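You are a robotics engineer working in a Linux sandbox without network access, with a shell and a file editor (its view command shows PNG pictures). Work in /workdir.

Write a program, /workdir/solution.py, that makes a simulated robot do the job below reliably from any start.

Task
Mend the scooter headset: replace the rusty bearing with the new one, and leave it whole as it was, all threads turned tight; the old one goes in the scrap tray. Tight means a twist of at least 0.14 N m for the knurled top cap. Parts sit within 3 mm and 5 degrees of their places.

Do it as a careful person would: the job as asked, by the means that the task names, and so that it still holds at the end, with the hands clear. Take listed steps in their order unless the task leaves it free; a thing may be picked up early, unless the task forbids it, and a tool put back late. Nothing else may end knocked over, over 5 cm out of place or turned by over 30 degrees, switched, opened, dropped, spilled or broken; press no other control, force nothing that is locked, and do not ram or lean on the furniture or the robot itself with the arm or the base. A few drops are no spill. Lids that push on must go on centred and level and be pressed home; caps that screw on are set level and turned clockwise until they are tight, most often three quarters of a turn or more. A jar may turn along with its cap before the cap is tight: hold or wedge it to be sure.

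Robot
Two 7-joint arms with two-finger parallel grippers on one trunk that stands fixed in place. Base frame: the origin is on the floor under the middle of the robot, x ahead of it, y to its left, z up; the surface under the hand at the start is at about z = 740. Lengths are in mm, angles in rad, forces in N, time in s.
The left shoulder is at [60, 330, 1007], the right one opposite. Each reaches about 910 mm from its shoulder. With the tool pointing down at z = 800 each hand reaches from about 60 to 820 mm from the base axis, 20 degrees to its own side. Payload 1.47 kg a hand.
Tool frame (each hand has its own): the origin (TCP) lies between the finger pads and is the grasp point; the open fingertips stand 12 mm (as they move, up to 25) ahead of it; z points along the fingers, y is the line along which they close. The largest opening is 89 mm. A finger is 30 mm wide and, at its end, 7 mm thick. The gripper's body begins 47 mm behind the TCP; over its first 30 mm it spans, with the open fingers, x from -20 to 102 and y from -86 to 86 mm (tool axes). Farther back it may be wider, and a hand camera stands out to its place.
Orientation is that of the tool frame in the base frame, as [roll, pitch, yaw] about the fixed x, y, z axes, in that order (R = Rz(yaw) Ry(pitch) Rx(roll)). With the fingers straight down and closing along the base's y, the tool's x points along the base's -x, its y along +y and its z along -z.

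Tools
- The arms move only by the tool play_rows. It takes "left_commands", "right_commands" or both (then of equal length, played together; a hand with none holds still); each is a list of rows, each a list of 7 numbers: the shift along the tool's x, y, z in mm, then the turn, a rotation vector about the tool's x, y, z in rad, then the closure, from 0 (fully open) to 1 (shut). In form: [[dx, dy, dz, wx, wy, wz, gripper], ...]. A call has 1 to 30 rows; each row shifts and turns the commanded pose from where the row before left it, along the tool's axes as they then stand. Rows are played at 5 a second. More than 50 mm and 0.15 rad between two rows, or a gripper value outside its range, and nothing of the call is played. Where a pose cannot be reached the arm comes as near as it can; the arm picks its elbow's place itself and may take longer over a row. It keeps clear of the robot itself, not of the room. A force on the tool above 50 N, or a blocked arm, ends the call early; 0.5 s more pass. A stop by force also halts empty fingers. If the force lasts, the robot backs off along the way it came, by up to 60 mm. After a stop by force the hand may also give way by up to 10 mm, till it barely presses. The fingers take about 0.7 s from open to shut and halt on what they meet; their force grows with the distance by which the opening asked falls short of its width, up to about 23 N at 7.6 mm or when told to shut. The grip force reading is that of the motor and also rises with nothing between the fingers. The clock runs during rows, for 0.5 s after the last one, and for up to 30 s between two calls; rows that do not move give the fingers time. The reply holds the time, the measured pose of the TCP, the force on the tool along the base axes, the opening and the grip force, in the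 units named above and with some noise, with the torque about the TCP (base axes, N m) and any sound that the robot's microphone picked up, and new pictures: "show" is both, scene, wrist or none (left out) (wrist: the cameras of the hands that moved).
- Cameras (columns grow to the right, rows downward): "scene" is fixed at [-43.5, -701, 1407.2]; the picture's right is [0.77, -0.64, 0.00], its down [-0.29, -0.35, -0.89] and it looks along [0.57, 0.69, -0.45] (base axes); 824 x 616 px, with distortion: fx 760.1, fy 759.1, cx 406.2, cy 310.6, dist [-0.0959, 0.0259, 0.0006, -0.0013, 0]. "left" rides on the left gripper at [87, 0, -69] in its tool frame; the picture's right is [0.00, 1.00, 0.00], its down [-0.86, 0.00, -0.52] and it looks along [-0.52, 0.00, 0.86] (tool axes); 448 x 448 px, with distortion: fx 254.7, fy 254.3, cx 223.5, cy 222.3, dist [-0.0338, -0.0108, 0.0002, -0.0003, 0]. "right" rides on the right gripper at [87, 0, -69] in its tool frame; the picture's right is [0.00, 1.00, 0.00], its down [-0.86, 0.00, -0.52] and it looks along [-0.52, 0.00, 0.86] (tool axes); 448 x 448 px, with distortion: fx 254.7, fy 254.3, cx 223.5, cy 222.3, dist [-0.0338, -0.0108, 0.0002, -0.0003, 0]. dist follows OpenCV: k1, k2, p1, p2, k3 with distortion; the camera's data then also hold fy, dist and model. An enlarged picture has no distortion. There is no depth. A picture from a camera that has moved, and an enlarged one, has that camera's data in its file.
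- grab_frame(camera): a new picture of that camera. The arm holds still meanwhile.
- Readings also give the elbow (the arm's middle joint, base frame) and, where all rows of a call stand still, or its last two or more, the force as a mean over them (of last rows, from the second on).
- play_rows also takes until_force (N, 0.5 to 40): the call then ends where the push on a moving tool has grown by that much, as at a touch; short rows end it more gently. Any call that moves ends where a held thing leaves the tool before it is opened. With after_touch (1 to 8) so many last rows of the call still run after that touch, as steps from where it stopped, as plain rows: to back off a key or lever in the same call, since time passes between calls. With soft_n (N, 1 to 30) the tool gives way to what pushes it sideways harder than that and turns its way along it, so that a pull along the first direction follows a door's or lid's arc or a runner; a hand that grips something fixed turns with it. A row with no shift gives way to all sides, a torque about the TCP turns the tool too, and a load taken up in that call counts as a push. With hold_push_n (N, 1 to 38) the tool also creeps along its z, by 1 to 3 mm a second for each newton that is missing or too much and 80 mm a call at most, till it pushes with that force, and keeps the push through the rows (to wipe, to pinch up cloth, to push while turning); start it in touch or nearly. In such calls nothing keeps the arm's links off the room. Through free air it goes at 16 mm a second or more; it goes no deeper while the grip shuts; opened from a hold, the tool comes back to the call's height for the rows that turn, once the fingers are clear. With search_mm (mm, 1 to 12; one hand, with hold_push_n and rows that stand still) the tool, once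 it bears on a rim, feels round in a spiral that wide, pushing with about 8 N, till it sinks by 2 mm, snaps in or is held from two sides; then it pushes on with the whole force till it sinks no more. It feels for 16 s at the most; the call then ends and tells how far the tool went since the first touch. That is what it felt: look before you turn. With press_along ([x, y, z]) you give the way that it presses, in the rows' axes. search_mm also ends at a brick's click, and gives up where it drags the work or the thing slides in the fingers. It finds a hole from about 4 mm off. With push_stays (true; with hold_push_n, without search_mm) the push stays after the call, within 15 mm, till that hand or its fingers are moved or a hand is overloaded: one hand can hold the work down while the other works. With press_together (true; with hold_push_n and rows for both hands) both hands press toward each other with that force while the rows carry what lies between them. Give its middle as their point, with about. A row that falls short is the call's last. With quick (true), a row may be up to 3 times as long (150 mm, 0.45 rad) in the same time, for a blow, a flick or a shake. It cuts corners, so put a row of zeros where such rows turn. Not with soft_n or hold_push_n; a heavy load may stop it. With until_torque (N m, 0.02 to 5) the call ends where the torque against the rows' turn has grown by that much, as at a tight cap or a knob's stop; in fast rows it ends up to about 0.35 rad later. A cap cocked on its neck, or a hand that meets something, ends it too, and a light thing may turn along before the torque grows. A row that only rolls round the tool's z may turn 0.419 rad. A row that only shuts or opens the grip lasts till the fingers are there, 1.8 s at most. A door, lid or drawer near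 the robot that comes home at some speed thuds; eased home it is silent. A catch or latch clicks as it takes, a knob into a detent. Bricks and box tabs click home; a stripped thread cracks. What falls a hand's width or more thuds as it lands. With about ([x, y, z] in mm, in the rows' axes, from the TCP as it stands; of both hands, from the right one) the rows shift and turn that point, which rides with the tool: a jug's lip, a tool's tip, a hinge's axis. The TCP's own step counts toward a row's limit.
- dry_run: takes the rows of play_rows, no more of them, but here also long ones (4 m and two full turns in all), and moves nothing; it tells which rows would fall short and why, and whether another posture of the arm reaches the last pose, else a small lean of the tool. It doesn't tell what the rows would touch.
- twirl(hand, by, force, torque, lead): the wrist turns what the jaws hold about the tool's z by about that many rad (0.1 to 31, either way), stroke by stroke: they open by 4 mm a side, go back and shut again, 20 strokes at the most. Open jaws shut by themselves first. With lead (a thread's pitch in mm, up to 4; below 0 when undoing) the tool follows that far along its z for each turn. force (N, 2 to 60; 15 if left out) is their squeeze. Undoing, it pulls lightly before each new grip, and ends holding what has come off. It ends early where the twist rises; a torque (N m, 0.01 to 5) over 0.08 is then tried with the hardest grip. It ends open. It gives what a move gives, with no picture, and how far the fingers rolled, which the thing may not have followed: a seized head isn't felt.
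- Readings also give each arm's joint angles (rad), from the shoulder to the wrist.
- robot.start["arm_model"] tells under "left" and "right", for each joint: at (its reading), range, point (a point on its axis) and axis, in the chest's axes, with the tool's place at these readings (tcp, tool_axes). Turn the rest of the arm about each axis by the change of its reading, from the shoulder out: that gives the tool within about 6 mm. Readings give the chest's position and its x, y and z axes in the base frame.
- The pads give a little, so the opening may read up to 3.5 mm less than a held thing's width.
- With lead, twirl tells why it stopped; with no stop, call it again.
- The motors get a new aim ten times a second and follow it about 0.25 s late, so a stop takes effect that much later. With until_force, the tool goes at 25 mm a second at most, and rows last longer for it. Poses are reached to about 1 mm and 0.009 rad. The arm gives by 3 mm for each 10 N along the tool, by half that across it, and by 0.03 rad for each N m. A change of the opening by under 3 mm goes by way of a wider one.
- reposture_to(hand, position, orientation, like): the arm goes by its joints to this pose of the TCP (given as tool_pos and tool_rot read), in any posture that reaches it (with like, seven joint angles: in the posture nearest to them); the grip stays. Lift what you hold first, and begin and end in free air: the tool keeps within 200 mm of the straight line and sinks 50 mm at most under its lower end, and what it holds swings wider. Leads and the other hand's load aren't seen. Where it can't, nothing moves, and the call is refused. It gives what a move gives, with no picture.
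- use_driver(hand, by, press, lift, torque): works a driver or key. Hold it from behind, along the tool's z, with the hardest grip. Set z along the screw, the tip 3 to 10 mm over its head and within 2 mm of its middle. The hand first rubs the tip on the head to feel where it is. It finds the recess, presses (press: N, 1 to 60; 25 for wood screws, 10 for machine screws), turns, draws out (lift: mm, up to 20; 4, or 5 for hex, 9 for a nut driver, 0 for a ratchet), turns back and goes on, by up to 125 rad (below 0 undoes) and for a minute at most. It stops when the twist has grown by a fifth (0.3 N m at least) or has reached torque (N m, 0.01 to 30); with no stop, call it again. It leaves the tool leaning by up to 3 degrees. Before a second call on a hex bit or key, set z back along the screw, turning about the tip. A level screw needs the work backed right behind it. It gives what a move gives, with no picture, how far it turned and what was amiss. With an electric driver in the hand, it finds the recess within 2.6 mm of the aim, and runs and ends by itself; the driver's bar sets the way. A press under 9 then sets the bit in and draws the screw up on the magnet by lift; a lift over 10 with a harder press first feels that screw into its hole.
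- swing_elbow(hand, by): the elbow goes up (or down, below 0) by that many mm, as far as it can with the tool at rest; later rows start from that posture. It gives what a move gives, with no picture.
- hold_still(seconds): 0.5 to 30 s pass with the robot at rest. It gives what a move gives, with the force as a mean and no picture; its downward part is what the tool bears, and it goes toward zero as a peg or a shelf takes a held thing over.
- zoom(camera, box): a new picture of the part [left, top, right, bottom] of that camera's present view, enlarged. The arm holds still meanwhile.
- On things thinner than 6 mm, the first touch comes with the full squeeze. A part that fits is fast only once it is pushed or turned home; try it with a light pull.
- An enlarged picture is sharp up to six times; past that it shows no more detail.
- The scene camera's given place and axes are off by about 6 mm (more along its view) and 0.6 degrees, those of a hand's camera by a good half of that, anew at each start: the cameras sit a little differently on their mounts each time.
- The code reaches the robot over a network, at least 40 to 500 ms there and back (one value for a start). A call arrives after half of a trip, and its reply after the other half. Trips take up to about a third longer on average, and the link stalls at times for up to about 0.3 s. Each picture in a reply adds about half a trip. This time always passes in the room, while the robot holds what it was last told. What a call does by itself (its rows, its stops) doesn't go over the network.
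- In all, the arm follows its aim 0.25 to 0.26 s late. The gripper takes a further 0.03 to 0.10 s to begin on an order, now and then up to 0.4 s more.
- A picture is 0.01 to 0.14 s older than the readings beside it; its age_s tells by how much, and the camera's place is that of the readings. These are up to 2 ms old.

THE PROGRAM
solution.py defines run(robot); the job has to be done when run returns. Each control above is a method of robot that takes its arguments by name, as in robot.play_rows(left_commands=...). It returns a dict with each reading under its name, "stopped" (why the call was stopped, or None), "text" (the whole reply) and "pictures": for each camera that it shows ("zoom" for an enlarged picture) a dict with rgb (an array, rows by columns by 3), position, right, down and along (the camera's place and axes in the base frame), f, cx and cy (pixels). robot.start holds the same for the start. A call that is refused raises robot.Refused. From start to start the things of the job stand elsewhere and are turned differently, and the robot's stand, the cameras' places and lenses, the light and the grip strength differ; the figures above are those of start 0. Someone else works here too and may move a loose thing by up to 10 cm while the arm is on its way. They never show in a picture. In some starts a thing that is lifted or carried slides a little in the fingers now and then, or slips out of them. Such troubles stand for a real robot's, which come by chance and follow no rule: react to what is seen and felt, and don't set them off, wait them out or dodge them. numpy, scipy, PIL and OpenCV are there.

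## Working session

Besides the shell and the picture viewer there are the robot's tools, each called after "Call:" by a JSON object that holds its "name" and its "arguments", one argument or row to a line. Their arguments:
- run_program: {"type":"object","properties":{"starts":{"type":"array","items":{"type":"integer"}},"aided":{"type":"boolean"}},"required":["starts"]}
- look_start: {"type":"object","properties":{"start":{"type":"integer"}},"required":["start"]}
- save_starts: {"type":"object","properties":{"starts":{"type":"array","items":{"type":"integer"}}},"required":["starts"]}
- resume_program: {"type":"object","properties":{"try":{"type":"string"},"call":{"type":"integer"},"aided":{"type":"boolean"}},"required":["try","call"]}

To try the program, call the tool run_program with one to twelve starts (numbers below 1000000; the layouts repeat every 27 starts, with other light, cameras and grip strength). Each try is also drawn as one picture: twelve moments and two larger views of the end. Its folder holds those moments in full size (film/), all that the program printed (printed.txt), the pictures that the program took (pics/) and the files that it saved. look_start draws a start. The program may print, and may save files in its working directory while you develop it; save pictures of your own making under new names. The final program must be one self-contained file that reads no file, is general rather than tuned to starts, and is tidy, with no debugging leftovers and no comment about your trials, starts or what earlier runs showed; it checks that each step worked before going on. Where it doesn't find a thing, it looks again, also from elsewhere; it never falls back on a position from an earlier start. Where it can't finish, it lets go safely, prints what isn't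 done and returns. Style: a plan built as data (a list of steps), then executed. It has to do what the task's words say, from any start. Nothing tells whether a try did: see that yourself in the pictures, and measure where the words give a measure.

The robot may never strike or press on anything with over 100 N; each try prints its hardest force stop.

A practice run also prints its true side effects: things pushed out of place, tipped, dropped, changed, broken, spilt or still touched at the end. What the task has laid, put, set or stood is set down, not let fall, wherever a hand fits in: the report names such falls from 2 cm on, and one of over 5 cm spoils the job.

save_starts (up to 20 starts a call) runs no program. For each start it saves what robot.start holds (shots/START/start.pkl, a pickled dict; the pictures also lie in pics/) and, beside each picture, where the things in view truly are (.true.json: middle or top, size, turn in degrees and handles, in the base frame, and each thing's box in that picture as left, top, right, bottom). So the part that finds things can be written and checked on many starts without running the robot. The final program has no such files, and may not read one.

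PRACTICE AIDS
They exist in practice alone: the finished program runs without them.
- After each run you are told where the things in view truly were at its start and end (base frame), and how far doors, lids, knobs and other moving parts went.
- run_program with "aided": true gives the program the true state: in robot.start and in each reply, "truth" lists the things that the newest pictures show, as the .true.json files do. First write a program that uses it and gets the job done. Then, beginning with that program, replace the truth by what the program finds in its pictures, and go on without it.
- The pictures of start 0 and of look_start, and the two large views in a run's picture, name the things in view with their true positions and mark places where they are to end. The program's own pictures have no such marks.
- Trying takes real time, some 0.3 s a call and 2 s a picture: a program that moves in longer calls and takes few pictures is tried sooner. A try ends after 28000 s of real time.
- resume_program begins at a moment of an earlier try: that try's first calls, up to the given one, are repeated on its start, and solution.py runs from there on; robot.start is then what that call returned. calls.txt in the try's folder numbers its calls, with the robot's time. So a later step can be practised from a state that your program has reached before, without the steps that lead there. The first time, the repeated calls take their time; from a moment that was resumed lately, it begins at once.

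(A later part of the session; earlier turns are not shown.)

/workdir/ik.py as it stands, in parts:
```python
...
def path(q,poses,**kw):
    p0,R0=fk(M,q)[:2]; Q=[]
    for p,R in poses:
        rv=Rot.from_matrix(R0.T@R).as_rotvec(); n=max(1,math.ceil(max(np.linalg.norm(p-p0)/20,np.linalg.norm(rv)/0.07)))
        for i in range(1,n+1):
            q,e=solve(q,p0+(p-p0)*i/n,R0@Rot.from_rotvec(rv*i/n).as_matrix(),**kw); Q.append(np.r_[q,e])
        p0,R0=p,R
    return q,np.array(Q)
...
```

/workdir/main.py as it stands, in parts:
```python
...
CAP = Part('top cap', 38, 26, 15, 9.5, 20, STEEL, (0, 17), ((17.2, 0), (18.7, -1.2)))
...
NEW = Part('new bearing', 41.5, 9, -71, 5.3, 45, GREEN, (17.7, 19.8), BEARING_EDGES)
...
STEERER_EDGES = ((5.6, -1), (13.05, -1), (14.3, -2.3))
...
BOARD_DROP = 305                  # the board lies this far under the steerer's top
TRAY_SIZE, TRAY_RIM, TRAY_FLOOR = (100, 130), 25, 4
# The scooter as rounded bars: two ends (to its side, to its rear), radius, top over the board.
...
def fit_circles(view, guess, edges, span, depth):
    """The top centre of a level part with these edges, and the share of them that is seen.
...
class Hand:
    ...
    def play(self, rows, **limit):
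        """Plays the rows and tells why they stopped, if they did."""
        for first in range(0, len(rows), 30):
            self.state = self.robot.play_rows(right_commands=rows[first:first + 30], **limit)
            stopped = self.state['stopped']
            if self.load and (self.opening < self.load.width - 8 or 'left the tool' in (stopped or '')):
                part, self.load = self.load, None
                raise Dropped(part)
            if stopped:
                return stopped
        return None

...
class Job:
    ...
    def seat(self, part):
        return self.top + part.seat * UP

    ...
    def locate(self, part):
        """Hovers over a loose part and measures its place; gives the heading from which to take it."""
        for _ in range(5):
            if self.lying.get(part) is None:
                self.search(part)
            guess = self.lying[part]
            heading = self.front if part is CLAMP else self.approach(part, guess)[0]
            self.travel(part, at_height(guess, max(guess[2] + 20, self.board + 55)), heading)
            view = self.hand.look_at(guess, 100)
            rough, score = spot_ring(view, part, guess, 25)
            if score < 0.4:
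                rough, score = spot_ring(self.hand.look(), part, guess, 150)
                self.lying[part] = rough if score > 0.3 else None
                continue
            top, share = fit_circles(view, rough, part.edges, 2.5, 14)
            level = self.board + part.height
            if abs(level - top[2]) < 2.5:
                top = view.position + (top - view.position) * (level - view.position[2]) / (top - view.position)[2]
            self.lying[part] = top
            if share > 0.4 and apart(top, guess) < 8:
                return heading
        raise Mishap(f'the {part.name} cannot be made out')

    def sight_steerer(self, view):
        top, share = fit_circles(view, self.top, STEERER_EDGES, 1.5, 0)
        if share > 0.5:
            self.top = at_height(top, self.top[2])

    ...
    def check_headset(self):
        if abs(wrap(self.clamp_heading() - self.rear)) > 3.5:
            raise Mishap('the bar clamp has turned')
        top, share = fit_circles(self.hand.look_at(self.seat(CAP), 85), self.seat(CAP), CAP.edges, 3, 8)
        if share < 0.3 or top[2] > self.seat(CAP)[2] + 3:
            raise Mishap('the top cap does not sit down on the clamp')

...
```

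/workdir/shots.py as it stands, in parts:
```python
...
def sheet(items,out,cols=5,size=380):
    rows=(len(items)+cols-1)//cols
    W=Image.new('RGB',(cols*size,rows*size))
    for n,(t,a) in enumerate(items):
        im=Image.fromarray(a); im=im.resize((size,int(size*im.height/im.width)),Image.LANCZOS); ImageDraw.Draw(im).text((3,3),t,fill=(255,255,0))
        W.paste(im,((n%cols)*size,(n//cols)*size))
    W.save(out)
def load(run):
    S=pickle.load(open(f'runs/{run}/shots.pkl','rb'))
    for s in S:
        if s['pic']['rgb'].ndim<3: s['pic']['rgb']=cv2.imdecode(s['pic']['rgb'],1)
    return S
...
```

```bash
cd /workdir; sed -n 860,910p main.py; echo ------; cat dev.py; echo ------; cat scen_drop.py; echo -----; cat shots.py lg.py; nproc; free -g
```

```text
        """Gets the hand empty and clear of the work after a mishap."""
        hand = self.hand
        if isinstance(trouble, Dropped):
            self.lying[trouble.part] = None
            if trouble.part in self.stack:
                self.stack.remove(trouble.part)

    def withdraw(self):
        self.travel(RING, self.beside_scooter(130, 120, BOARD_DROP + 130), self.front)
        self.hand.set_opening(89)


# ---------------------------------------------------------------- the plan

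Step = namedtuple('Step', 'words action things')
UPPER_RINGS = (CLAMP, PURPLE, GOLD, COVER, BLUE)
PLAN = [
    Step('move the left arm out of the way', Job.rest_left_arm, ()),
    Step('find the headset', Job.find_headset, ()),
    Step('find the scrap tray', Job.find_tray, ()),
    Step('find the new bearing', Job.search, (NEW,)),
    Step('unscrew the top cap and put it aside', Job.put_aside, (CAP,)),
    Step('measure the open headset', Job.calibrate, (CLAMP,)),
    *[Step(f'take off the {part.name}', Job.put_aside, (part,)) for part in UPPER_RINGS],
    Step('put the rusty bearing in the scrap tray', Job.scrap, (OLD,)),
    *[Step(f'fit the {part.name}', Job.fit, (part,)) for part in (NEW, *reversed(UPPER_RINGS), CAP)],
    Step('screw the top cap tight', Job.tighten_cap, ()),
    Step('check the headset', Job.check_headset, ()),
    Step('take the hand away', Job.withdraw, ()),
]


def run(robot):
    job = Job(robot)
    for number, step in enumerate(PLAN):
        for _ in range(3):
            try:
                step.action(job, *step.things)
                break
            except (Mishap, robot.Refused) as trouble:
                job.recover(trouble)
        else:
            print(f'Could not {step.words}.')
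            return
    print('The headset is mended.')
------


# ================= development harness =================
import pickle, sys, traceback, time
SHOTS, LOG, TRUTH = [], [], {}
def _callers():
    f = sys._getframe(2); out = []
    while f is not None:
        n = f.f_code.co_name
        if isinstance(f.f_locals.get('self'), Job):
            p = f.f_locals.get('part'); out.append(n + (':' + p.name.split()[0] if isinstance(p, Part) else ''))
        f = f.f_back
    return '<'.join(out[:2])
def r1(v): return np.round(np.array(v, float), 1).tolist()
class Spy:
    def __init__(s, robot): s.r = robot; s.start = robot.start; s.Refused = robot.Refused; s.n = 0; s.t = 0; s.state = robot.start
    def __getattr__(s, name):
        fn = getattr(s.r, name)
        def call(**kw):
            s.n += 1; who = _callers(); r = fn(**kw)
            for t in r.get('truth') or []: TRUTH[t['name']] = t
            if 'right_tool_pos' in r:
                s.state = r; s.t = r['t']; h = JOB[0].hand if JOB else None
                R = Rotation.from_euler('xyz', r['right_tool_rot']).as_matrix()
                extra = [l[:160] for l in r['text'].split('\n') if not l.startswith(('left_', 'right_', 'chest', 't:', 'right joints allow', 'left joints allow', 'truth'))]
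                LOG.append(f"{s.n} t{s.t} {who} {name if name != 'play_rows' else len(kw['right_commands'])} { {k: round(v, 2) for k, v in kw.items() if k.startswith(('until', 'hold', 'soft'))} or ''} p{r['right_tool_pos']} h{bearing_of(R[:, 1]) + 90:.1f} w{r['right_grip_width']} F{r.get('right_mean force', r['right_ft_force'])} T{r['right_wrist_torque'][2]} q{np.round(r['right_joint angles'], 2).tolist()} {extra or ''}")
            for k, p in (r.get('pictures') or {}).items():
                q = dict(p); q['rgb'] = cv2.imencode('.png', p['rgb'])[1]
                SHOTS.append(dict(tag=who, n=s.n, pic=q, pos=s.state['right_tool_pos'], rot=s.state['right_tool_rot'], truth=r.get('truth'), mount=JOB[0].hand.mount.copy(), top=JOB[0].top))
                LOG.append(f"{s.n} PIC {len(SHOTS) - 1} {who}")
            return r
        return call
JOB = []
def _spy(name, fmt):
    fn = globals()[name]
    def wrapped(*a):
        out = fn(*a); LOG.append(f'      {name} {fmt(a, out)}'); return out
    globals()[name] = wrapped
_spy('fit_circles', lambda a, o: f'{np.round(o[0], 2).tolist()} d{r1(o[0] - a[1])} share {o[1]:.2f}')
_spy('spot_ring', lambda a, o: f'{a[1].name} {r1(o[0])} d{r1(o[0] - a[2])} score {o[1]:.2f}')
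_spy('solve_mount', lambda a, o: f'{np.round(o[0][:3], 2)} {np.round(np.degrees(o[0][3:]), 2)} {np.round(o[1], 2)} miss {o[2]:.2f}')
_spy('lug_heading', lambda a, o: f'{o:.1f}')
_spy('tray_corners', lambda a, o: None if o is None else f'{r1(o.mean(0))} {r1([apart(o[0], o[1]), apart(o[1], o[2])])}')
_init = Job.__init__
def _job_init(self, robot): _init(self, robot); JOB.append(self)
Job.__init__ = _job_init
_minit = Mishap.__init__
def _mishap(self, *a):
    _minit(self, *a); n = JOB[0].robot.n
    LOG.append(f'!!! {a[0]}'); print(f'  ! call {n} t{JOB[0].robot.t} {_callers()}: {a[0][:90]}')
Mishap.__init__ = _mishap
_run = run
def run(robot):
    spy = Spy(robot)
    try: _run(spy)
    except Exception: print(traceback.format_exc()[-900:])
    finally:
        print('calls', spy.n, 'pics', len(SHOTS), 't', spy.t)
        open('log.txt', 'w').write('\n'.join(LOG) + '\n'); pickle.dump(SHOTS, open('shots.pkl', 'wb'))
------

# ---- practice scenario: let parts fall and photograph them
import random
NAMES = {CAP: 'knurled top cap', CLAMP: 'orange bar clamp', PURPLE: 'purple headset spacer', GOLD: 'gold headset spacer', COVER: 'black dust cover', BLUE: 'blue centring ring', OLD: 'rusty bearing', NEW: 'new bearing'}
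def fall(self, part):
    hand = self.hand
    rnd = random.Random(int(hand.position[0] * 1000) + len(self.lying))
    self.take(part)
    spot = self.free_spot(part) if len(self.lying) < 7 else self.beside_scooter(120, rnd.uniform(0, 300), 10)
    h = self.carry_height(part)
    self.travel(part, at_height(hand.point(part), h), self.front)
    way = [tool_pose(part, at_height(spot, h), self.front), tool_pose(part, at_height(spot, self.board + 90), self.front)]
    rows = hand.rows_through(way, 40)
    k = rnd.randint(2, len(rows) - 2)
    hand.load = None; hand.closure = 0.0
    rows = rows[:k] + [r[:6] + [0.0] for r in rows[k:k + 2]]
    hand.play(rows[:k + 1]); at = hand.point(part); hand.play(hand.still(5))
    self.robot.grab_frame(camera='scene')
    side = lambda p: (self.top[0] - p[0], self.top[1] - p[1])
    s, b = side(at); self.travel(RING, self.beside_scooter(np.clip(s, 135, 170), np.clip(b, -280, 400), 170), self.front)
    hand.look_at(at_height(at, self.board), 320)
    t = TRUTH[NAMES[part]]; c = np.array(t['centre'])
    s, b = side(c); self.travel(RING, self.beside_scooter(np.clip(s, 135, 170), np.clip(b, -280, 400), 150), self.front)
    hand.look_at(c, 100)
    t = TRUTH[NAMES[part]]; c = np.array(t['centre'])
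    LOG.append(f'FALL {part.name} from {r1(side(at))} h{at[2] - self.board:.0f} to {r1(side(c))} z{c[2] - 752:.0f} size {t["size"]} yaw {t.get("yaw")} { {k: v for k, v in t.items() if k not in ("name", "centre", "size", "yaw", "box")} }')
    self.lying[part] = at_height(c, c[2] + 5)
def dry(self):
    h = self.hand
    for pose in (tool_pose(RING, self.beside_scooter(150, 0, 50), 90), tool_pose(RING, np.array([250, -330, 790.]), 0), tool_pose(RING, np.array([950, 100, 790.]), 0)):
        r = self.robot.dry_run(right_commands=h.rows_through([pose], 400)[:30]); LOG.append('DRY ' + repr({k: v for k, v in r.items() if k != 'truth'})[:900])
Job.fall = fall; Job.dry = dry
PLAN[:] = PLAN[:4] + [Step('dry', dry, ()), Step('cap', fall, (CAP,)), PLAN[5]] + [Step('fall', fall, (p,)) for p in UPPER_RINGS + (OLD, NEW)]
-----
# notes (mm)
board top 752; steerer top 1057; cap 1046-1072 (head 14, D38, pitch 1, free after ~3.5 turns), clamp 1018-1058 D40 lugs -y,
purple 1008.5-1018 D36, gold 998.7-1008.5, cover 988-999 D48, blue 983-992 D37, bearing 977-986 D42; new bearing on stand foot 762; tray floor 756, rim 777, 130x100
right arm does all, tool(heading,45) camera up, sharp pad corner at tool (-15,0,tip(w)); left wall ~Y0+530 (left forearm bulges ~130)
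opening only w+12 gives a harmless 'held thing left the tool' stop later; w+18 fine
main.py = program, dev.py = debug harness; cat both > solution.py for tests
import sys, pickle, glob, cv2
from PIL import Image, ImageDraw
def sheet(items,out,cols=5,size=380):
    rows=(len(items)+cols-1)//cols
    W=Image.new('RGB',(cols*size,rows*size))
    for n,(t,a) in enumerate(items):
        im=Image.fromarray(a); im=im.resize((size,int(size*im.height/im.width)),Image.LANCZOS); ImageDraw.Draw(im).text((3,3),t,fill=(255,255,0))
        W.paste(im,((n%cols)*size,(n//cols)*size))
    W.save(out)
def load(run):
    S=pickle.load(open(f'runs/{run}/shots.pkl','rb'))
    for s in S:
        if s['pic']['rgb'].ndim<3: s['pic']['rgb']=cv2.imdecode(s['pic']['rgb'],1)
    return S
if __name__=='__main__':
    S=load(sys.argv[1])
    if len(sys.argv)==2: print([(i,s['tag'][:24]) for i,s in enumerate(S)])
    else:
        idx=eval(sys.argv[2]); sheet([(f"{i} {S[i]['tag']}",S[i]['pic']['rgb']) for i in idx],'view/a.png',*(map(int,sys.argv[3:])))
import sys,re
run,a,b=sys.argv[1],int(sys.argv[2]),int(sys.argv[3]); on=False
for l in open(f'runs/{run}/log.txt'):
    m=re.match(r'(\d+) ',l)
    if m: on=a<=int(m.group(1))<=b
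    if on:
        l=l.replace('np.float64','').replace("'until_force': ",'uf').replace("'until_torque': ",'ut').replace(' (right hand)','').replace('the force on the tool changed by as much as was asked','FORCE')
        l=re.sub(r"; the commanded pose now.*",'',l)
        if len(sys.argv)<5: l=re.sub(r' q\[[^]]*\]','',l)
        print(l.rstrip()[:230].replace(', ',','))
2
               total        used        free      shared  buff/cache   available
Mem:               3           0           3           0           0           3
Swap:              0           0           0
```

View /workdir/start0/pics/000_scene.png

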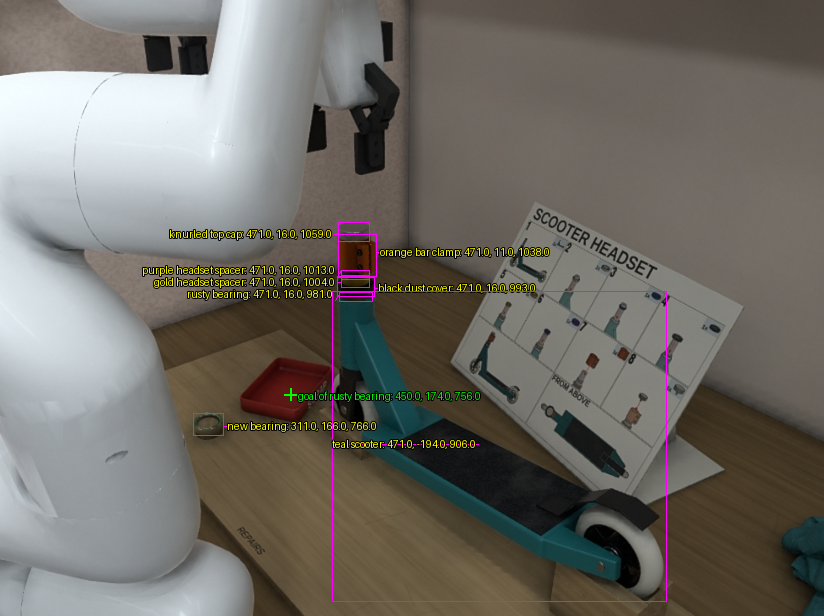

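```bash
cd /workdir; cp main.py main_v2.py; cat > drops.py <<'EOF'
import glob, re, numpy as np
from shots import load, sheet
NAMES = {'top': 'knurled top cap', 'bar': 'orange bar clamp', 'purple': 'purple headset spacer', 'gold': 'gold headset spacer', 'dust': 'black dust cover', 'centring': 'blue centring ring', 'rusty': 'rusty bearing', 'new': 'new bearing'}
def falls():
    out=[]
    for d in sorted(glob.glob('runs/016_start*'), key=lambda s:int(s.split('start')[1])):
        S=load(d[5:])
        for i,s in enumerate(S):
            if s['tag'].startswith('fall:') and s['pic']['rgb'].shape[1]==824 and i+2<len(S):
                key=s['tag'].split(':')[1].split('<')[0]
                t=None
                for k in (0,1,2):
                    for x in S[i+k]['truth'] or []:
                        if x['name']==NAMES[key]: t=x
                out.append(dict(run=d[9:],key=key,wide=S[i+1],close=S[i+2],truth=t))
    return out
if __name__=='__main__':
    import pickle
    F=falls(); pickle.dump(F,open('falls.pkl','wb')); print(len(F))
    for f in F:
        if f['key'] in('top','bar') or (f['truth'] and f['truth'].get('tilt',0)>3): print(f['run'],f['key'],{k:v for k,v in (f['truth'] or {}).items() if k not in('name','box')})
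EOF
python3 drops.py | cut -c1-200
python3 - <<'EOF'
import pickle,sys
sys.path.insert(0,'/workdir')
from shots import sheet
F=pickle.load(open('/workdir/falls.pkl','rb'))
sheet([(f['run']+' '+f['key'],f['close']['pic']['rgb']) for f in F if f['key']=='top']+[(f['run']+' '+f['key'],f['close']['pic']['rgb']) for f in F if f['key']=='bar'],'/workdir/view/a.png',6,300)
EOF
```

```text
89
start2 top {'centre': [334.0, 112.0, 765.0], 'size': [38.0, 38.0, 26.0], 'yaw': 172.0, 'tilt': 180, 'foot_top_z': [752.0, 778.0]}
start2 bar {'centre': [319.0, 339.0, 772.0], 'size': [53.0, 40.0, 40.0], 'yaw': 85.0, 'tilt': 180, 'foot_top_z': [752.0, 792.0]}
start2 new {'centre': [344.0, 2.0, 762.0], 'size': [42.0, 42.0, 9.0], 'yaw': -88.0, 'tilt': 16, 'foot_top_z': [750.0, 774.0]}
start4 top {'centre': [457.0, -19.0, 764.0], 'size': [38.0, 38.0, 26.0], 'yaw': 36.0, 'tilt': 41, 'foot_top_z': [736.0, 791.0]}
start4 bar {'centre': [528.0, -119.0, 771.0], 'size': [53.0, 40.0, 40.0], 'yaw': -39.0, 'tilt': 90, 'foot_top_z': [743.0, 798.0]}
start4 rusty {'centre': [489.0, -165.0, 765.0], 'size': [42.0, 42.0, 9.0], 'yaw': -93.0, 'tilt': 25, 'foot_top_z': [751.0, 778.0]}
start6 top {'centre': [465.0, -14.0, 765.0], 'size': [38.0, 38.0, 26.0], 'yaw': 21.0, 'tilt': 0, 'foot_top_z': [752.0, 778.0]}
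start6 bar {'centre': [493.0, 37.0, 778.0], 'size': [53.0, 40.0, 40.0], 'yaw': 102.0, 'tilt': 90, 'foot_top_z': [752.0, 804.0]}
start6 rusty {'centre': [503.0, -171.0, 762.0], 'size': [42.0, 42.0, 9.0], 'yaw': -78.0, 'tilt': 18, 'foot_top_z': [751.0, 774.0]}
start7 top {'centre': [440.0, -5.0, 765.0], 'size': [38.0, 38.0, 26.0], 'yaw': 23.0, 'tilt': 0, 'foot_top_z': [752.0, 778.0]}
start7 bar {'centre': [527.0, -81.0, 771.0], 'size': [53.0, 40.0, 40.0], 'yaw': 1.0, 'tilt': 90, 'foot_top_z': [743.0, 798.0]}
start10 top {'centre': [225.0, 163.0, 13.0], 'size': [38.0, 38.0, 26.0], 'yaw': -136.0, 'tilt': 180, 'foot_top_z': [0.0, 26.0]}
start10 bar {'centre': [322.0, 100.0, 778.0], 'size': [53.0, 40.0, 40.0], 'yaw': -2.0, 'tilt': 90, 'foot_top_z': [752.0, 805.0]}
start10 gold {'centre': [364.0, 148.0, 757.0], 'size': [36.0, 35.0, 10.0], 'yaw': -76.0, 'tilt': 180, 'foot_top_z': [752.0, 762.0]}
start10 rusty {'centre': [210.0, 150.0, 28.0], 'size': [42.0, 42.0, 9.0], 'yaw': -46.0, 'tilt': 40, 'foot_top_z': [9.0, 48.0]}
start12 top {'centre': [377.0, 187.0, 764.0], 'size': [38.0, 38.0, 26.0], 'yaw': 21.0, 'tilt': 41, 'foot_top_z': [740.0, 788.0]}
start12 bar {'centre': [398.0, 32.0, 771.0], 'size': [53.0, 40.0, 40.0], 'yaw': 26.0, 'tilt': 90, 'foot_top_z': [743.0, 798.0]}
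start12 new {'centre': [401.0, -243.0, 762.0], 'size': [42.0, 42.0, 9.0], 'yaw': -91.0, 'tilt': 16, 'foot_top_z': [751.0, 773.0]}
start14 top {'centre': [442.0, 139.0, 765.0], 'size': [38.0, 38.0, 26.0], 'yaw': 54.0, 'tilt': 180, 'foot_top_z': [752.0, 778.0]}
start14 bar {'centre': [370.0, -95.0, 771.0], 'size': [53.0, 40.0, 40.0], 'yaw': -171.0, 'tilt': 90, 'foot_top_z': [743.0, 798.0]}
start16 top {'centre': [454.0, -14.0, 764.0], 'size': [38.0, 38.0, 26.0], 'yaw': 3.0, 'tilt': 41, 'foot_top_z': [741.0, 786.0]}
start20 top {'centre': [470.0, -16.0, 765.0], 'size': [38.0, 38.0, 26.0], 'yaw': 12.0, 'tilt': 0, 'foot_top_z': [752.0, 778.0]}
start20 bar {'centre': [524.0, 31.0, 771.0], 'size': [53.0, 40.0, 40.0], 'yaw': 61.0, 'tilt': 90, 'foot_top_z': [743.0, 798.0]}
start20 rusty {'centre': [505.0, -128.0, 762.0], 'size': [42.0, 42.0, 9.0], 'yaw': -92.0, 'tilt': 17, 'foot_top_z': [751.0, 773.0]}
start21 top {'centre': [453.0, -18.0, 765.0], 'size': [38.0, 38.0, 26.0], 'yaw': 22.0, 'tilt': 0, 'foot_top_z': [752.0, 778.0]}
start21 bar {'centre': [540.0, -79.0, 771.0], 'size': [53.0, 40.0, 40.0], 'yaw': -7.0, 'tilt': 90, 'foot_top_z': [743.0, 798.0]}
start21 rusty {'centre': [502.0, -145.0, 762.0], 'size': [42.0, 42.0, 9.0], 'yaw': -86.0, 'tilt': 16, 'foot_top_z': [750.0, 774.0]}
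start21 new {'centre': [500.0, -77.0, 770.0], 'size': [42.0, 42.0, 9.0], 'yaw': -95.0, 'tilt': 49, 'foot_top_z': [751.0, 789.0]}
start22 top {'centre': [418.0, 191.0, 765.0], 'size': [38.0, 38.0, 26.0], 'yaw': 15.0, 'tilt': 0, 'foot_top_z': [752.0, 778.0]}
start22 bar {'centre': [466.0, -24.0, 772.0], 'size': [53.0, 40.0, 40.0], 'yaw': 87.0, 'tilt': 180, 'foot_top_z': [752.0, 792.0]}
start22 dust {'centre': [514.0, -77.0, 757.0], 'size': [48.0, 48.0, 11.0], 'yaw': 8.0, 'tilt': 180, 'foot_top_z': [752.0, 763.0]}
start26 top {'centre': [551.0, 479.0, 752.0], 'size': [38.0, 38.0, 26.0], 'yaw': -83.0, 'tilt': 41, 'foot_top_z': [725.0, 779.0]}
start26 bar {'centre': [328.0, -3.0, 771.0], 'size': [53.0, 40.0, 40.0], 'yaw': -173.0, 'tilt': 90, 'foot_top_z': [743.0, 798.0]}
start26 rusty {'centre': [485.0, -145.0, 756.0], 'size': [42.0, 42.0, 9.0], 'yaw': -157.0, 'tilt': 180, 'foot_top_z': [752.0, 761.0]}
```

View /workdir/view/a.png

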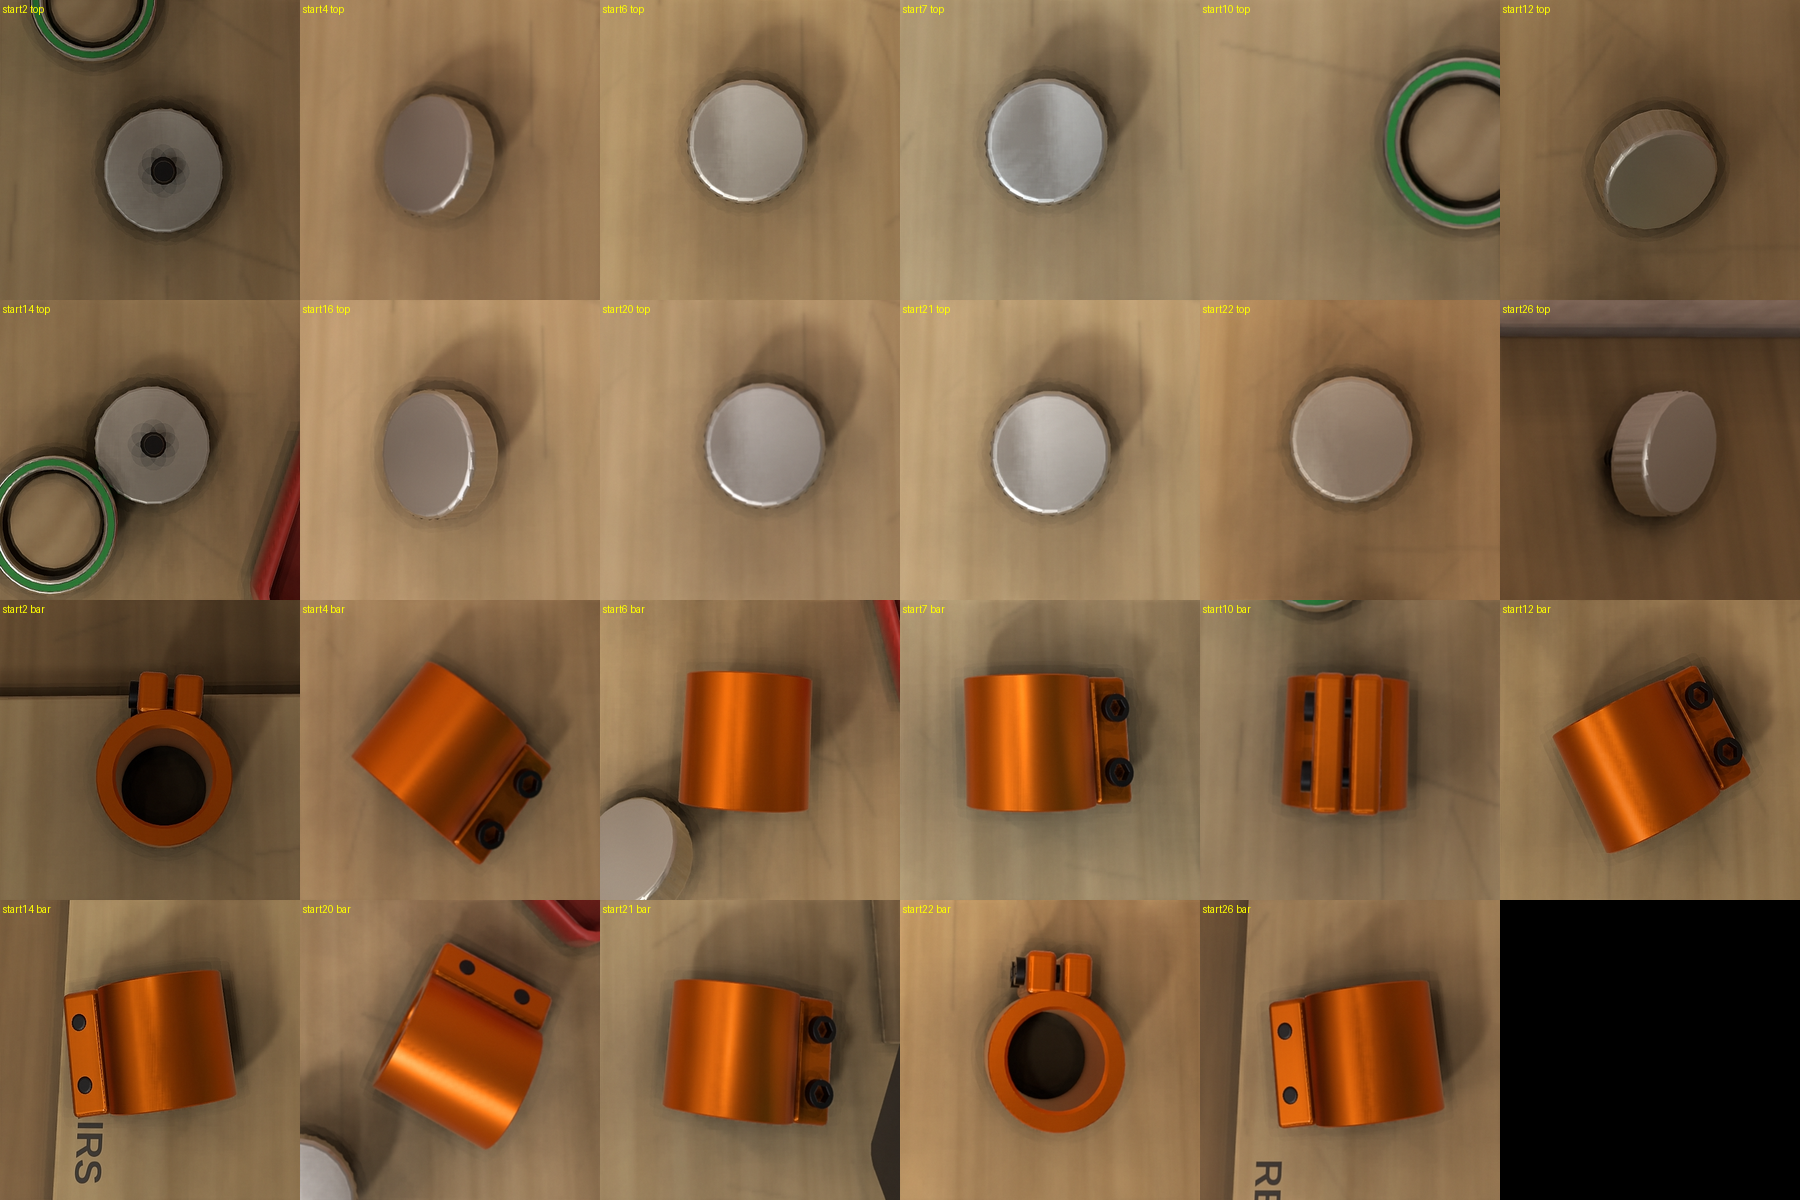

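```bash
cd /workdir; python3 - <<'EOF'
import pickle,sys
from shots import sheet, load
F=pickle.load(open('/workdir/falls.pkl','rb'))
it=[(f['run']+' '+f['key']+' %s'%f['truth'].get('tilt'),f['close']['pic']['rgb']) for f in F if f['key'] not in('top','bar') and f['truth'] and f['truth'].get('tilt',0)>3 and f['truth']['centre'][2]>700]
it=[it[i] for i in (0,1,3,7,8,9)]+it[10:]
for k in ('dust','centring','rusty','new','purple'):
    f=[f for f in F if f['key']==k and f['truth'].get('tilt',0)<3][1]; it.append((f['run']+k,f['close']['pic']['rgb']))
for r in ('013_start9','013_start5'):
    S=load(r); print(r,len(S),[(i,s['tag']) for i,s in enumerate(S)][-12:])
sheet(it,'/workdir/view/a.png',6,300)
EOF
grep -n "!!!" runs/015_*/log.txt | cut -c1-150 | head -40
```

```text
013_start9 29 [(17, 'stack:gold headset spacer'), (18, 'lifted:gold headset spacer'), (19, 'carried:gold headset spacer'), (20, 'put:gold headset spacer'), (21, 'stack:black dust cover'), (22, 'lifted:black dust cover'), (23, 'carried:black dust cover'), (24, 'put:black dust cover'), (25, 'stack:blue centring ring'), (26, 'lifted:blue centring ring'), (27, 'carried:blue centring ring'), (28, 'lost-wide')]
013_start5 25 [(13, 'stack:purple headset spacer'), (14, 'lifted:purple headset spacer'), (15, 'carried:purple headset spacer'), (16, 'put:purple headset spacer'), (17, 'stack:gold headset spacer'), (18, 'lifted:gold headset spacer'), (19, 'carried:gold headset spacer'), (20, 'put:gold headset spacer'), (21, 'stack:black dust cover'), (22, 'lifted:black dust cover'), (23, 'carried:black dust cover'), (24, 'lost-wide')]
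runs/015_start1/log.txt:353:!!! the new bearing does not go down to its seat
runs/015_start1/log.txt:356:!!! the new bearing does not sit right in the fingers
runs/015_start1/log.txt:359:!!! the new bearing does not sit right in the fingers
runs/015_start11/log.txt:356:!!! the fingers did not close on the centring ring
runs/015_start13/log.txt:418:!!! the fingers did not close on the dust cover
runs/015_start13/log.txt:427:!!! the arm was stopped (stopped in row 23 (right hand): the force on the tool passed its limit at 53 N (the readings are
runs/015_start13/log.txt:432:!!! the arm was stopped (stopped in row 5 (right hand): the force on the tool passed its limit at 50 N (the readings are 
runs/015_start15/log.txt:571:!!! the top cap does not sit down on the clamp
runs/015_start19/log.txt:373:!!! the dust cover slipped out of the fingers
runs/015_start24/log.txt:349:!!! the new bearing is not seen at its seat
runs/015_start24/log.txt:353:!!! the new bearing is not on top of the stack
runs/015_start24/log.txt:357:!!! the new bearing is not on top of the stack
runs/015_start5/log.txt:502:!!! the bar clamp slipped out of the fingers
runs/015_start5/log.txt:523:!!! the bar clamp slipped out of the fingers
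runs/015_start5/log.txt:544:!!! the bar clamp is not to be seen
runs/015_start9/log.txt:456:!!! the purple spacer slipped out of the fingers
runs/015_start9/log.txt:481:!!! the purple spacer slipped out of the fingers
runs/015_start9/log.txt:502:!!! the purple spacer is not to be seen
```

View /workdir/view/a.png

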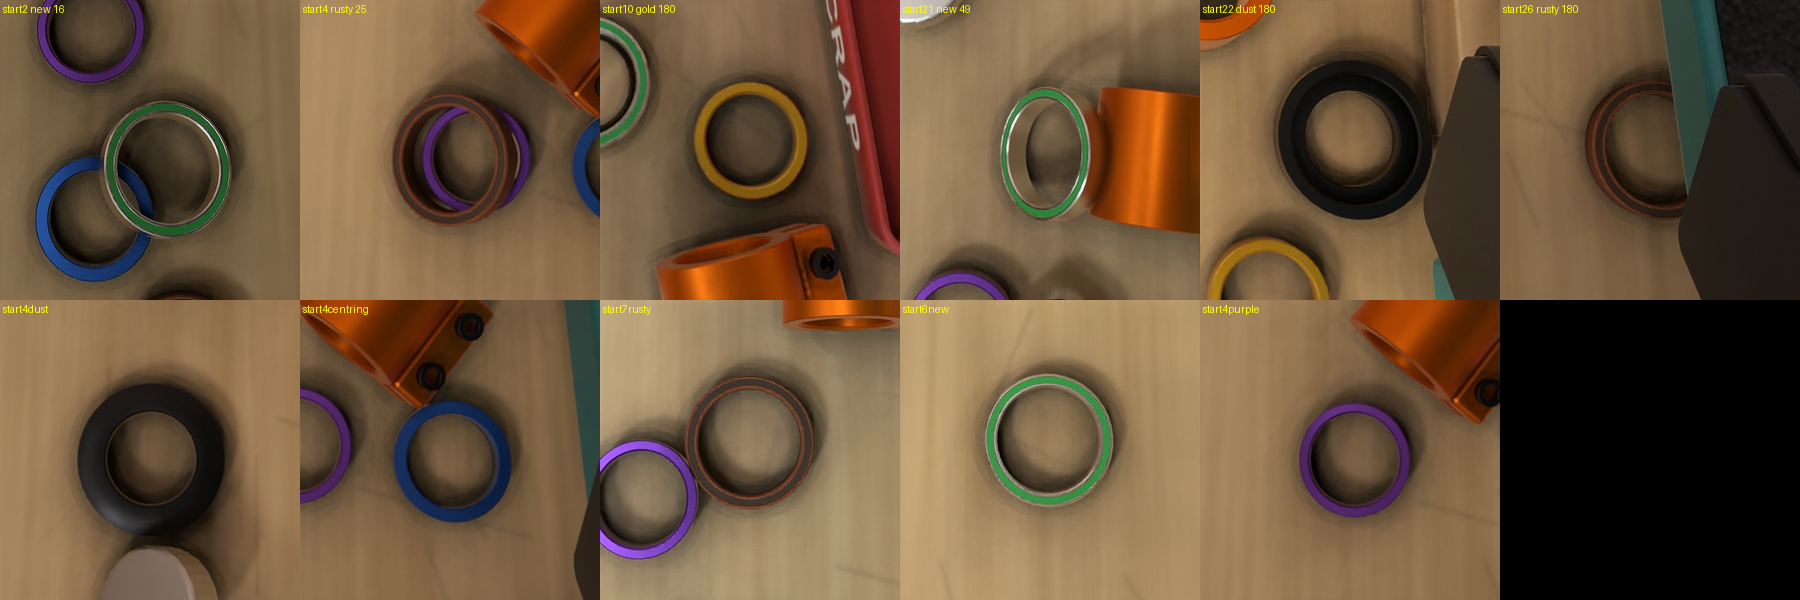

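```bash
cd /workdir; python3 - <<'EOF'
s=open('main.py').read()
s=s.replace("""            level = self.board + part.height
            if abs(level - top[2]) < 2.5:
""","""            level = self.board + part.height + (STAND if part is NEW and top[2] > self.board + 14 else 0)
            if abs(level - top[2]) < 4:
""")
s=s.replace("TRAY_SIZE, TRAY_RIM","STAND = 10                        # height of the new bearing's stand\nTRAY_SIZE, TRAY_RIM",1)
s=s.replace("fit_circles(view, self.top, STEERER_EDGES, 1.5, 0)","fit_circles(view, self.top, STEERER_EDGES, 5, 0)")
s=s.replace("top[2] > self.seat(CAP)[2] + 3:","top[2] > self.seat(CAP)[2] + 5:")
s=s.replace("self.opening < self.load.width - 8","self.opening < self.load.width - 4.5")
open('main.py','w').write(s)
EOF
cp main.py solution.py
```

```text
(no output)
```

Call:
{"name": "run_program", "arguments": {
  "starts": [1,24]
}}

```text
start 1: the program ran to its end; ended at 917 s after 489 calls; force stops 0; side effects: none; picture: runs/017_start1/film.png
truly, at the start (base frame, mm): new bearing middle [361.0, 116.0, 766.0], turned -90.0 degrees; black dust cover middle [521.0, -34.0, 993.0], turned -90.0 degrees; gold headset spacer middle [521.0, -34.0, 1004.0], turned -90.0 degrees; purple headset spacer middle [521.0, -34.0, 1013.0], turned -90.0 degrees; orange bar clamp middle [521.0, -39.0, 1038.0], turned -90.0 degrees; knurled top cap middle [521.0, -34.0, 1059.0], turned -90.0 degrees; rusty bearing middle [521.0, -34.0, 981.0], turned -90.0 degrees; scrap tray top [478.0, 123.0, 756.0], turned -154.0 degrees; teal scooter middle [521.0, -244.0, 906.0], turned -90.0 degrees
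truly, at the end (base frame, mm): new bearing middle [520.0, -34.0, 981.0], turned -34.0 degrees; black dust cover middle [520.0, -34.0, 993.0], turned -83.0 degrees; gold headset spacer middle [520.0, -34.0, 1003.0], turned -88.0 degrees; purple headset spacer middle [520.0, -34.0, 1013.0], turned -88.0 degrees; orange bar clamp middle [520.0, -39.0, 1038.0], turned -90.0 degrees; knurled top cap middle [520.0, -34.0, 1059.0], turned 29.0 degrees; rusty bearing middle [477.0, 125.0, 760.0], turned 145.0 degrees; scrap tray top [478.0, 123.0, 756.0], turned -154.0 degrees; teal scooter middle [520.0, -244.0, 906.0], turned -90.0 degrees
The headset is mended.

start 24: the program ran to its end; ended at 634 s after 309 calls; force stops 0; side effects: none; picture: runs/017_start24/film.png
truly, at the start (base frame, mm): new bearing middle [411.0, 166.0, 766.0], turned -90.0 degrees; black dust cover middle [571.0, 16.0, 993.0], turned -90.0 degrees; gold headset spacer middle [571.0, 16.0, 1004.0], turned -90.0 degrees; purple headset spacer middle [571.0, 16.0, 1013.0], turned -90.0 degrees; orange bar clamp middle [571.0, 11.0, 1038.0], turned -90.0 degrees; knurled top cap middle [571.0, 17.0, 1059.0], turned -90.0 degrees; rusty bearing middle [571.0, 16.0, 981.0], turned -90.0 degrees; scrap tray top [418.0, -31.0, 756.0], turned 89.0 degrees
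truly, at the end (base frame, mm): new bearing middle [571.0, 16.0, 981.0], turned -90.0 degrees; blue centring ring middle [490.0, 515.0, 745.0], turned 15.0 degrees; black dust cover middle [423.0, -361.0, 757.0], turned -91.0 degrees; gold headset spacer middle [510.0, -290.0, 757.0], turned -85.0 degrees; purple headset spacer middle [425.0, -233.0, 757.0], turned -90.0 degrees; orange bar clamp middle [421.0, -162.0, 772.0], turned -90.0 degrees; knurled top cap middle [421.0, 94.0, 765.0], turned 17.0 degrees; rusty bearing middle [421.0, -28.0, 760.0], turned -176.0 degrees; scrap tray top [418.0, -31.0, 756.0], turned 89.0 degrees; teal scooter middle [571.0, -193.0, 906.0], turned -90.0 degrees; headset leaflet middle [860.0, -158.0, 873.0], turned -109.0 degrees; repair board middle [496.0, -64.0, 787.0], turned -90.0 degrees
Could not fit the centring ring.
```

```bash
cd /workdir; ls runs/017_start24 runs/017_start24/film | head -40; sed -n 255,309p runs/017_start24/calls.txt | cut -c1-170; python3 lg.py 015_start19 285 300; python3 lg.py 015_start5 385 402;  python3 lg.py 015_start9 345 362
```

```text
runs/017_start24:
calls.txt
film
film.png
pics
printed.txt
solution.py

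runs/017_start24/film:
00_0s.png
01_24s.png
02_57s.png
03_89s.png
04_121s.png
05_154s.png
06_205s.png
07_258s.png
08_322s.png
09_398s.png
10_522s.png
11_634s.png
255 537.9 s play_rows
256 539.4 s play_rows
257 540.8 s play_rows
258 542.2 s play_rows
259 544.2 s play_rows
260 546.0 s play_rows
261 546.2 s zoom
262 550.9 s play_rows
263 552.2 s play_rows
264 552.5 s zoom
265 554.5 s play_rows
266 555.9 s play_rows
267 557.3 s play_rows
268 558.7 s play_rows
269 561.1 s play_rows
270 566.1 s play_rows
271 567.3 s play_rows
272 568.9 s play_rows
273 571.4 s play_rows
274 573.4 s play_rows
275 573.7 s zoom
276 575.5 s play_rows
277 579.9 s play_rows
278 580.2 s zoom
279 581.9 s play_rows
280 585.2 s play_rows
281 586.6 s play_rows
282 588.1 s play_rows
283 589.6 s play_rows
284 591.2 s play_rows
285 593.0 s play_rows
286 593.4 s zoom
287 597.0 s play_rows
288 598.8 s play_rows
289 601.3 s play_rows
290 601.6 s grab_frame
291 604.4 s play_rows
292 604.8 s grab_frame
293 608.4 s play_rows
294 608.8 s grab_frame
295 611.8 s play_rows
296 612.0 s grab_frame
297 614.9 s play_rows
298 615.2 s grab_frame
299 615.9 s zoom
300 617.4 s play_rows
301 620.4 s play_rows
302 620.7 s grab_frame
303 623.5 s play_rows
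304 623.8 s grab_frame
305 627.4 s play_rows
306 627.7 s grab_frame
307 630.6 s play_rows
308 630.9 s grab_frame
309 633.6 s play_rows
285 t554.7 close_on:dust<pick_up:dust 3  p[374.0,-331.3,779.9] h90.0 w65.7 F[-0.02,-0.2,0.1] T0.01
286 t556.3 close_on:dust<pick_up:dust 3  p[374.3,-331.6,780.2] h90.0 w47.0 F[-0.64,0.05,2.66] T-0.04
287 t558.7 pick_up:dust<take:dust 5  p[374.2,-332.7,804.8] h89.9 w0.0 F[-0.06,-0.09,0.48] T-0.01 ['stopped in row 5: the held thing left the tool; the commanded pose is now the measured one']
!!! the dust cover slipped out of the fingers
288 t560.7 pick_up:dust<take:dust 3  p[374.2,-332.6,804.8] h89.9 w66.0 F[-0.2,-0.12,0.11] T-0.03
289 t565.4 travel:purple<overlook 20  p[409.3,19.1,1159.3] h90.4 w66.0 F[0.13,0.82,0.29] T-0.03
290 t566.6 travel:purple<overlook reposture_to  p[410.1,18.0,1159.4] h90.4 w66.0 F[-0.1,0.1,-0.7] T0.02
291 t567.6 travel:purple<overlook 2  p[410.0,18.1,1159.6] h90.4 w66.0 F[0.0,0.27,0.05] T-0.02
292 t569.1 travel:purple<overlook 4  p[410.2,-0.2,1144.8] h90.6 w66.0 F[0.09,-0.14,-0.05] T-0.01
293 PIC 55 overlook<search:dust
      spot_ring dust cover [609.4,111.6,766.1] d[159.0,126.0,0.0] score 0.28
294 PIC 56 search:dust<locate:dust
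      spot_ring dust cover [609.4,111.6,766.1] d[0.0,0.0,0.0] score 0.33
295 t572.0 travel:purple<overlook 8  p[388.9,128.0,1144.6] h90.6 w66.0 F[0.07,0.39,0.07] T0.01
296 PIC 57 overlook<search:dust
      spot_ring dust cover [507.4,-110.4,766.1] d[57.0,-96.0,0.0] score 0.17
297 PIC 58 search:dust<locate:dust
      spot_ring dust cover [505.4,-110.4,766.1] d[-2.0,0.0,0.0] score 0.20
298 t575.8 travel:purple<overlook 12  p[392.8,-192.3,1143.2] h90.6 w66.0 F[-0.35,-0.23,0.04] T0.0
299 PIC 59 overlook<search:dust
      spot_ring dust cover [371.4,-322.4,766.1] d[-79.0,-308.0,0.0] score 0.48
300 PIC 60 search:dust<locate:dust
      spot_ring dust cover [372.4,-323.4,766.1] d[1.0,-1.0,0.0] score 0.80
385 t776.7 travel:purple<shows_on_top:purple 6  p[470.2,-37.5,1115.5] h89.6 w53.2 F[-0.12,-0.11,0.2] T0.0
386 PIC 67 shows_on_top:purple<fit:purple
      fit_circles [470.21,16.6,1056.57] d[0.7,0.0,0.0] share 0.85
387 t778.8 pick_up:bar<take:bar 3  p[470.3,-37.5,1115.5] h89.6 w58.4 F[-0.05,-0.06,-0.18] T-0.02
388 t782.7 travel:bar<locate:bar 15  p[317.4,48.0,837.8] h90.2 w58.4 F[0.1,-0.09,-0.6] T-0.01
389 PIC 68 locate:bar<pick_up:bar
      spot_ring bar clamp [319.2,55.9,791.6] d[0.0,0.0,0.0] score 0.89
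      fit_circles [319.41,55.99,791.17] d[0.2,0.1,-0.4] share 0.74
390 t784.6 close_on:bar<pick_up:bar 3  p[317.4,48.1,838.0] h90.2 w58.4 F[0.05,0.2,-0.05] T0.06
391 t787.4 close_on:bar<pick_up:bar 6 {uf8} p[317.9,48.9,799.4] h90.2 w58.4 F[-0.07,0.24,-0.09] T-0.01
392 t788.8 close_on:bar<pick_up:bar 3  p[318.8,49.7,798.6] h89.6 w58.4 F[-0.1,0.03,-0.17] T0.01
393 t790.2 close_on:bar<pick_up:bar 3  p[319.0,50.0,799.6] h90.1 w58.4 F[-0.18,-0.03,-0.24] T0.01
394 t791.6 close_on:bar<pick_up:bar 3  p[319.9,49.1,799.6] h90.1 w58.4 F[0.25,0.29,0.02] T0.01
395 t793.4 close_on:bar<pick_up:bar 3  p[320.1,49.0,799.9] h90.2 w40.1 F[0.11,0.04,0.41] T0.0
396 t795.8 pick_up:bar<take:bar 5  p[319.7,48.9,824.4] h90.2 w0.0 F[-0.13,-0.03,-0.09] T-0.01 ['stopped in row 5: the held thing left the tool; the commanded pose is now the measured one']
!!! the bar clamp slipped out of the fingers
397 t797.6 pick_up:bar<take:bar 3  p[319.7,48.9,824.4] h90.2 w58.3 F[-0.07,0.22,-0.14] T-0.01
398 t801.4 travel:purple<overlook 15  p[359.9,-51.8,1147.7] h90.2 w58.3 F[-0.36,-0.53,-0.08] T-0.01
399 PIC 69 overlook<search:bar
      spot_ring bar clamp [320.2,60.6,795.6] d[-80.0,124.0,0.0] score 0.46
400 PIC 70 search:bar<locate:bar
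      spot_ring bar clamp [320.2,60.6,795.6] d[0.0,0.0,0.0] score 0.64
401 t806.0 travel:bar<locate:bar 13  p[325.4,53.8,838.5] h89.9 w58.3 F[0.21,0.12,-0.34] T-0.01
402 PIC 71 locate:bar<pick_up:bar
      spot_ring bar clamp [318.2,64.6,795.6] d[-2.0,4.0,0.0] score 0.83
      fit_circles [317.47,64.54,791.49] d[-0.7,-0.1,-4.1] share 0.87
345 t610.5 travel:purple<shows_on_top:gold 6  p[473.2,-40.1,1114.0] h90.6 w53.2 F[0.12,-0.11,0.16] T-0.02
346 PIC 62 shows_on_top:gold<fit:gold
      fit_circles [471.82,14.78,1056.5] d[0.2,-0.1,-0.0] share 0.82
347 t611.7 pick_up:purple<take:purple 3  p[473.2,-40.0,1114.0] h90.6 w53.2 F[-0.14,0.23,0.08] T0.03
348 t616.3 travel:purple<locate:purple 20  p[314.8,295.2,836.8] h89.9 w53.2 F[0.07,-0.2,0.16] T-0.01
349 PIC 63 locate:purple<pick_up:purple
      spot_ring purple spacer [315.9,303.5,761.2] d[0.0,0.0,0.0] score 0.94
      fit_circles [316.15,303.84,762.28] d[0.3,0.4,1.1] share 0.51
350 t617.6 close_on:purple<pick_up:purple 3  p[314.9,295.3,837.0] h89.9 w53.2 F[-0.08,-0.04,0.01] T0.02
351 t620.8 close_on:purple<pick_up:purple 8 {uf8} p[315.8,297.4,779.4] h89.9 w53.2 F[-0.33,0.03,-0.03] T0.01
352 t621.9 close_on:purple<pick_up:purple 3  p[316.1,297.6,781.3] h90.2 w53.2 F[0.25,-0.15,0.1] T-0.01
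353 t623.4 close_on:purple<pick_up:purple 3  p[316.2,297.6,781.3] h90.2 w35.2 F[0.07,0.03,0.08] T-0.01
354 t625.0 pick_up:purple<take:purple 5  p[315.8,298.2,806.0] h90.2 w35.2 F[-0.02,0.02,-0.2] T0.02
355 PIC 64 see_in_hand:purple<take:purple
      fit_circles [315.92,304.45,787.02] d[0.0,-0.3,1.0] share 0.65
356 t628.2 travel:purple<fit:purple 19  p[329.5,220.7,1124.8] h89.8 w0.0 F[1.7,-2.2,1.1] T0.05 ['heard: thud','stopped in row 12: the held thing left the tool; the commanded pose is now the measured one']
!!! the purple spacer slipped out of the fingers
357 t629.7 pick_up:purple<take:purple 3  p[326.5,224.4,1120.3] h90.3 w52.9 F[-0.02,0.04,0.03] T-0.03
358 t632.6 travel:purple<overlook 12  p[361.8,-54.3,1144.7] h90.6 w52.9 F[-0.16,-0.54,-0.07] T-0.01
359 PIC 65 overlook<search:purple
      spot_ring purple spacer [316.0,296.7,765.2] d[-87.0,363.0,0.0] score 0.12
360 PIC 66 search:purple<locate:purple
      spot_ring purple spacer [321.0,297.7,765.2] d[5.0,1.0,0.0] score 0.95
361 t637.4 travel:purple<locate:purple 19  p[322.0,290.8,833.9] h90.3 w52.9 F[0.03,0.49,-0.25] T-0.01
362 PIC 67 locate:purple<pick_up:purple
      spot_ring purple spacer [319.0,301.7,765.2] d[-2.0,4.0,0.0] score 0.90
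      fit_circles [319.31,301.89,759.02] d[0.3,0.2,-6.2] share 0.40
```

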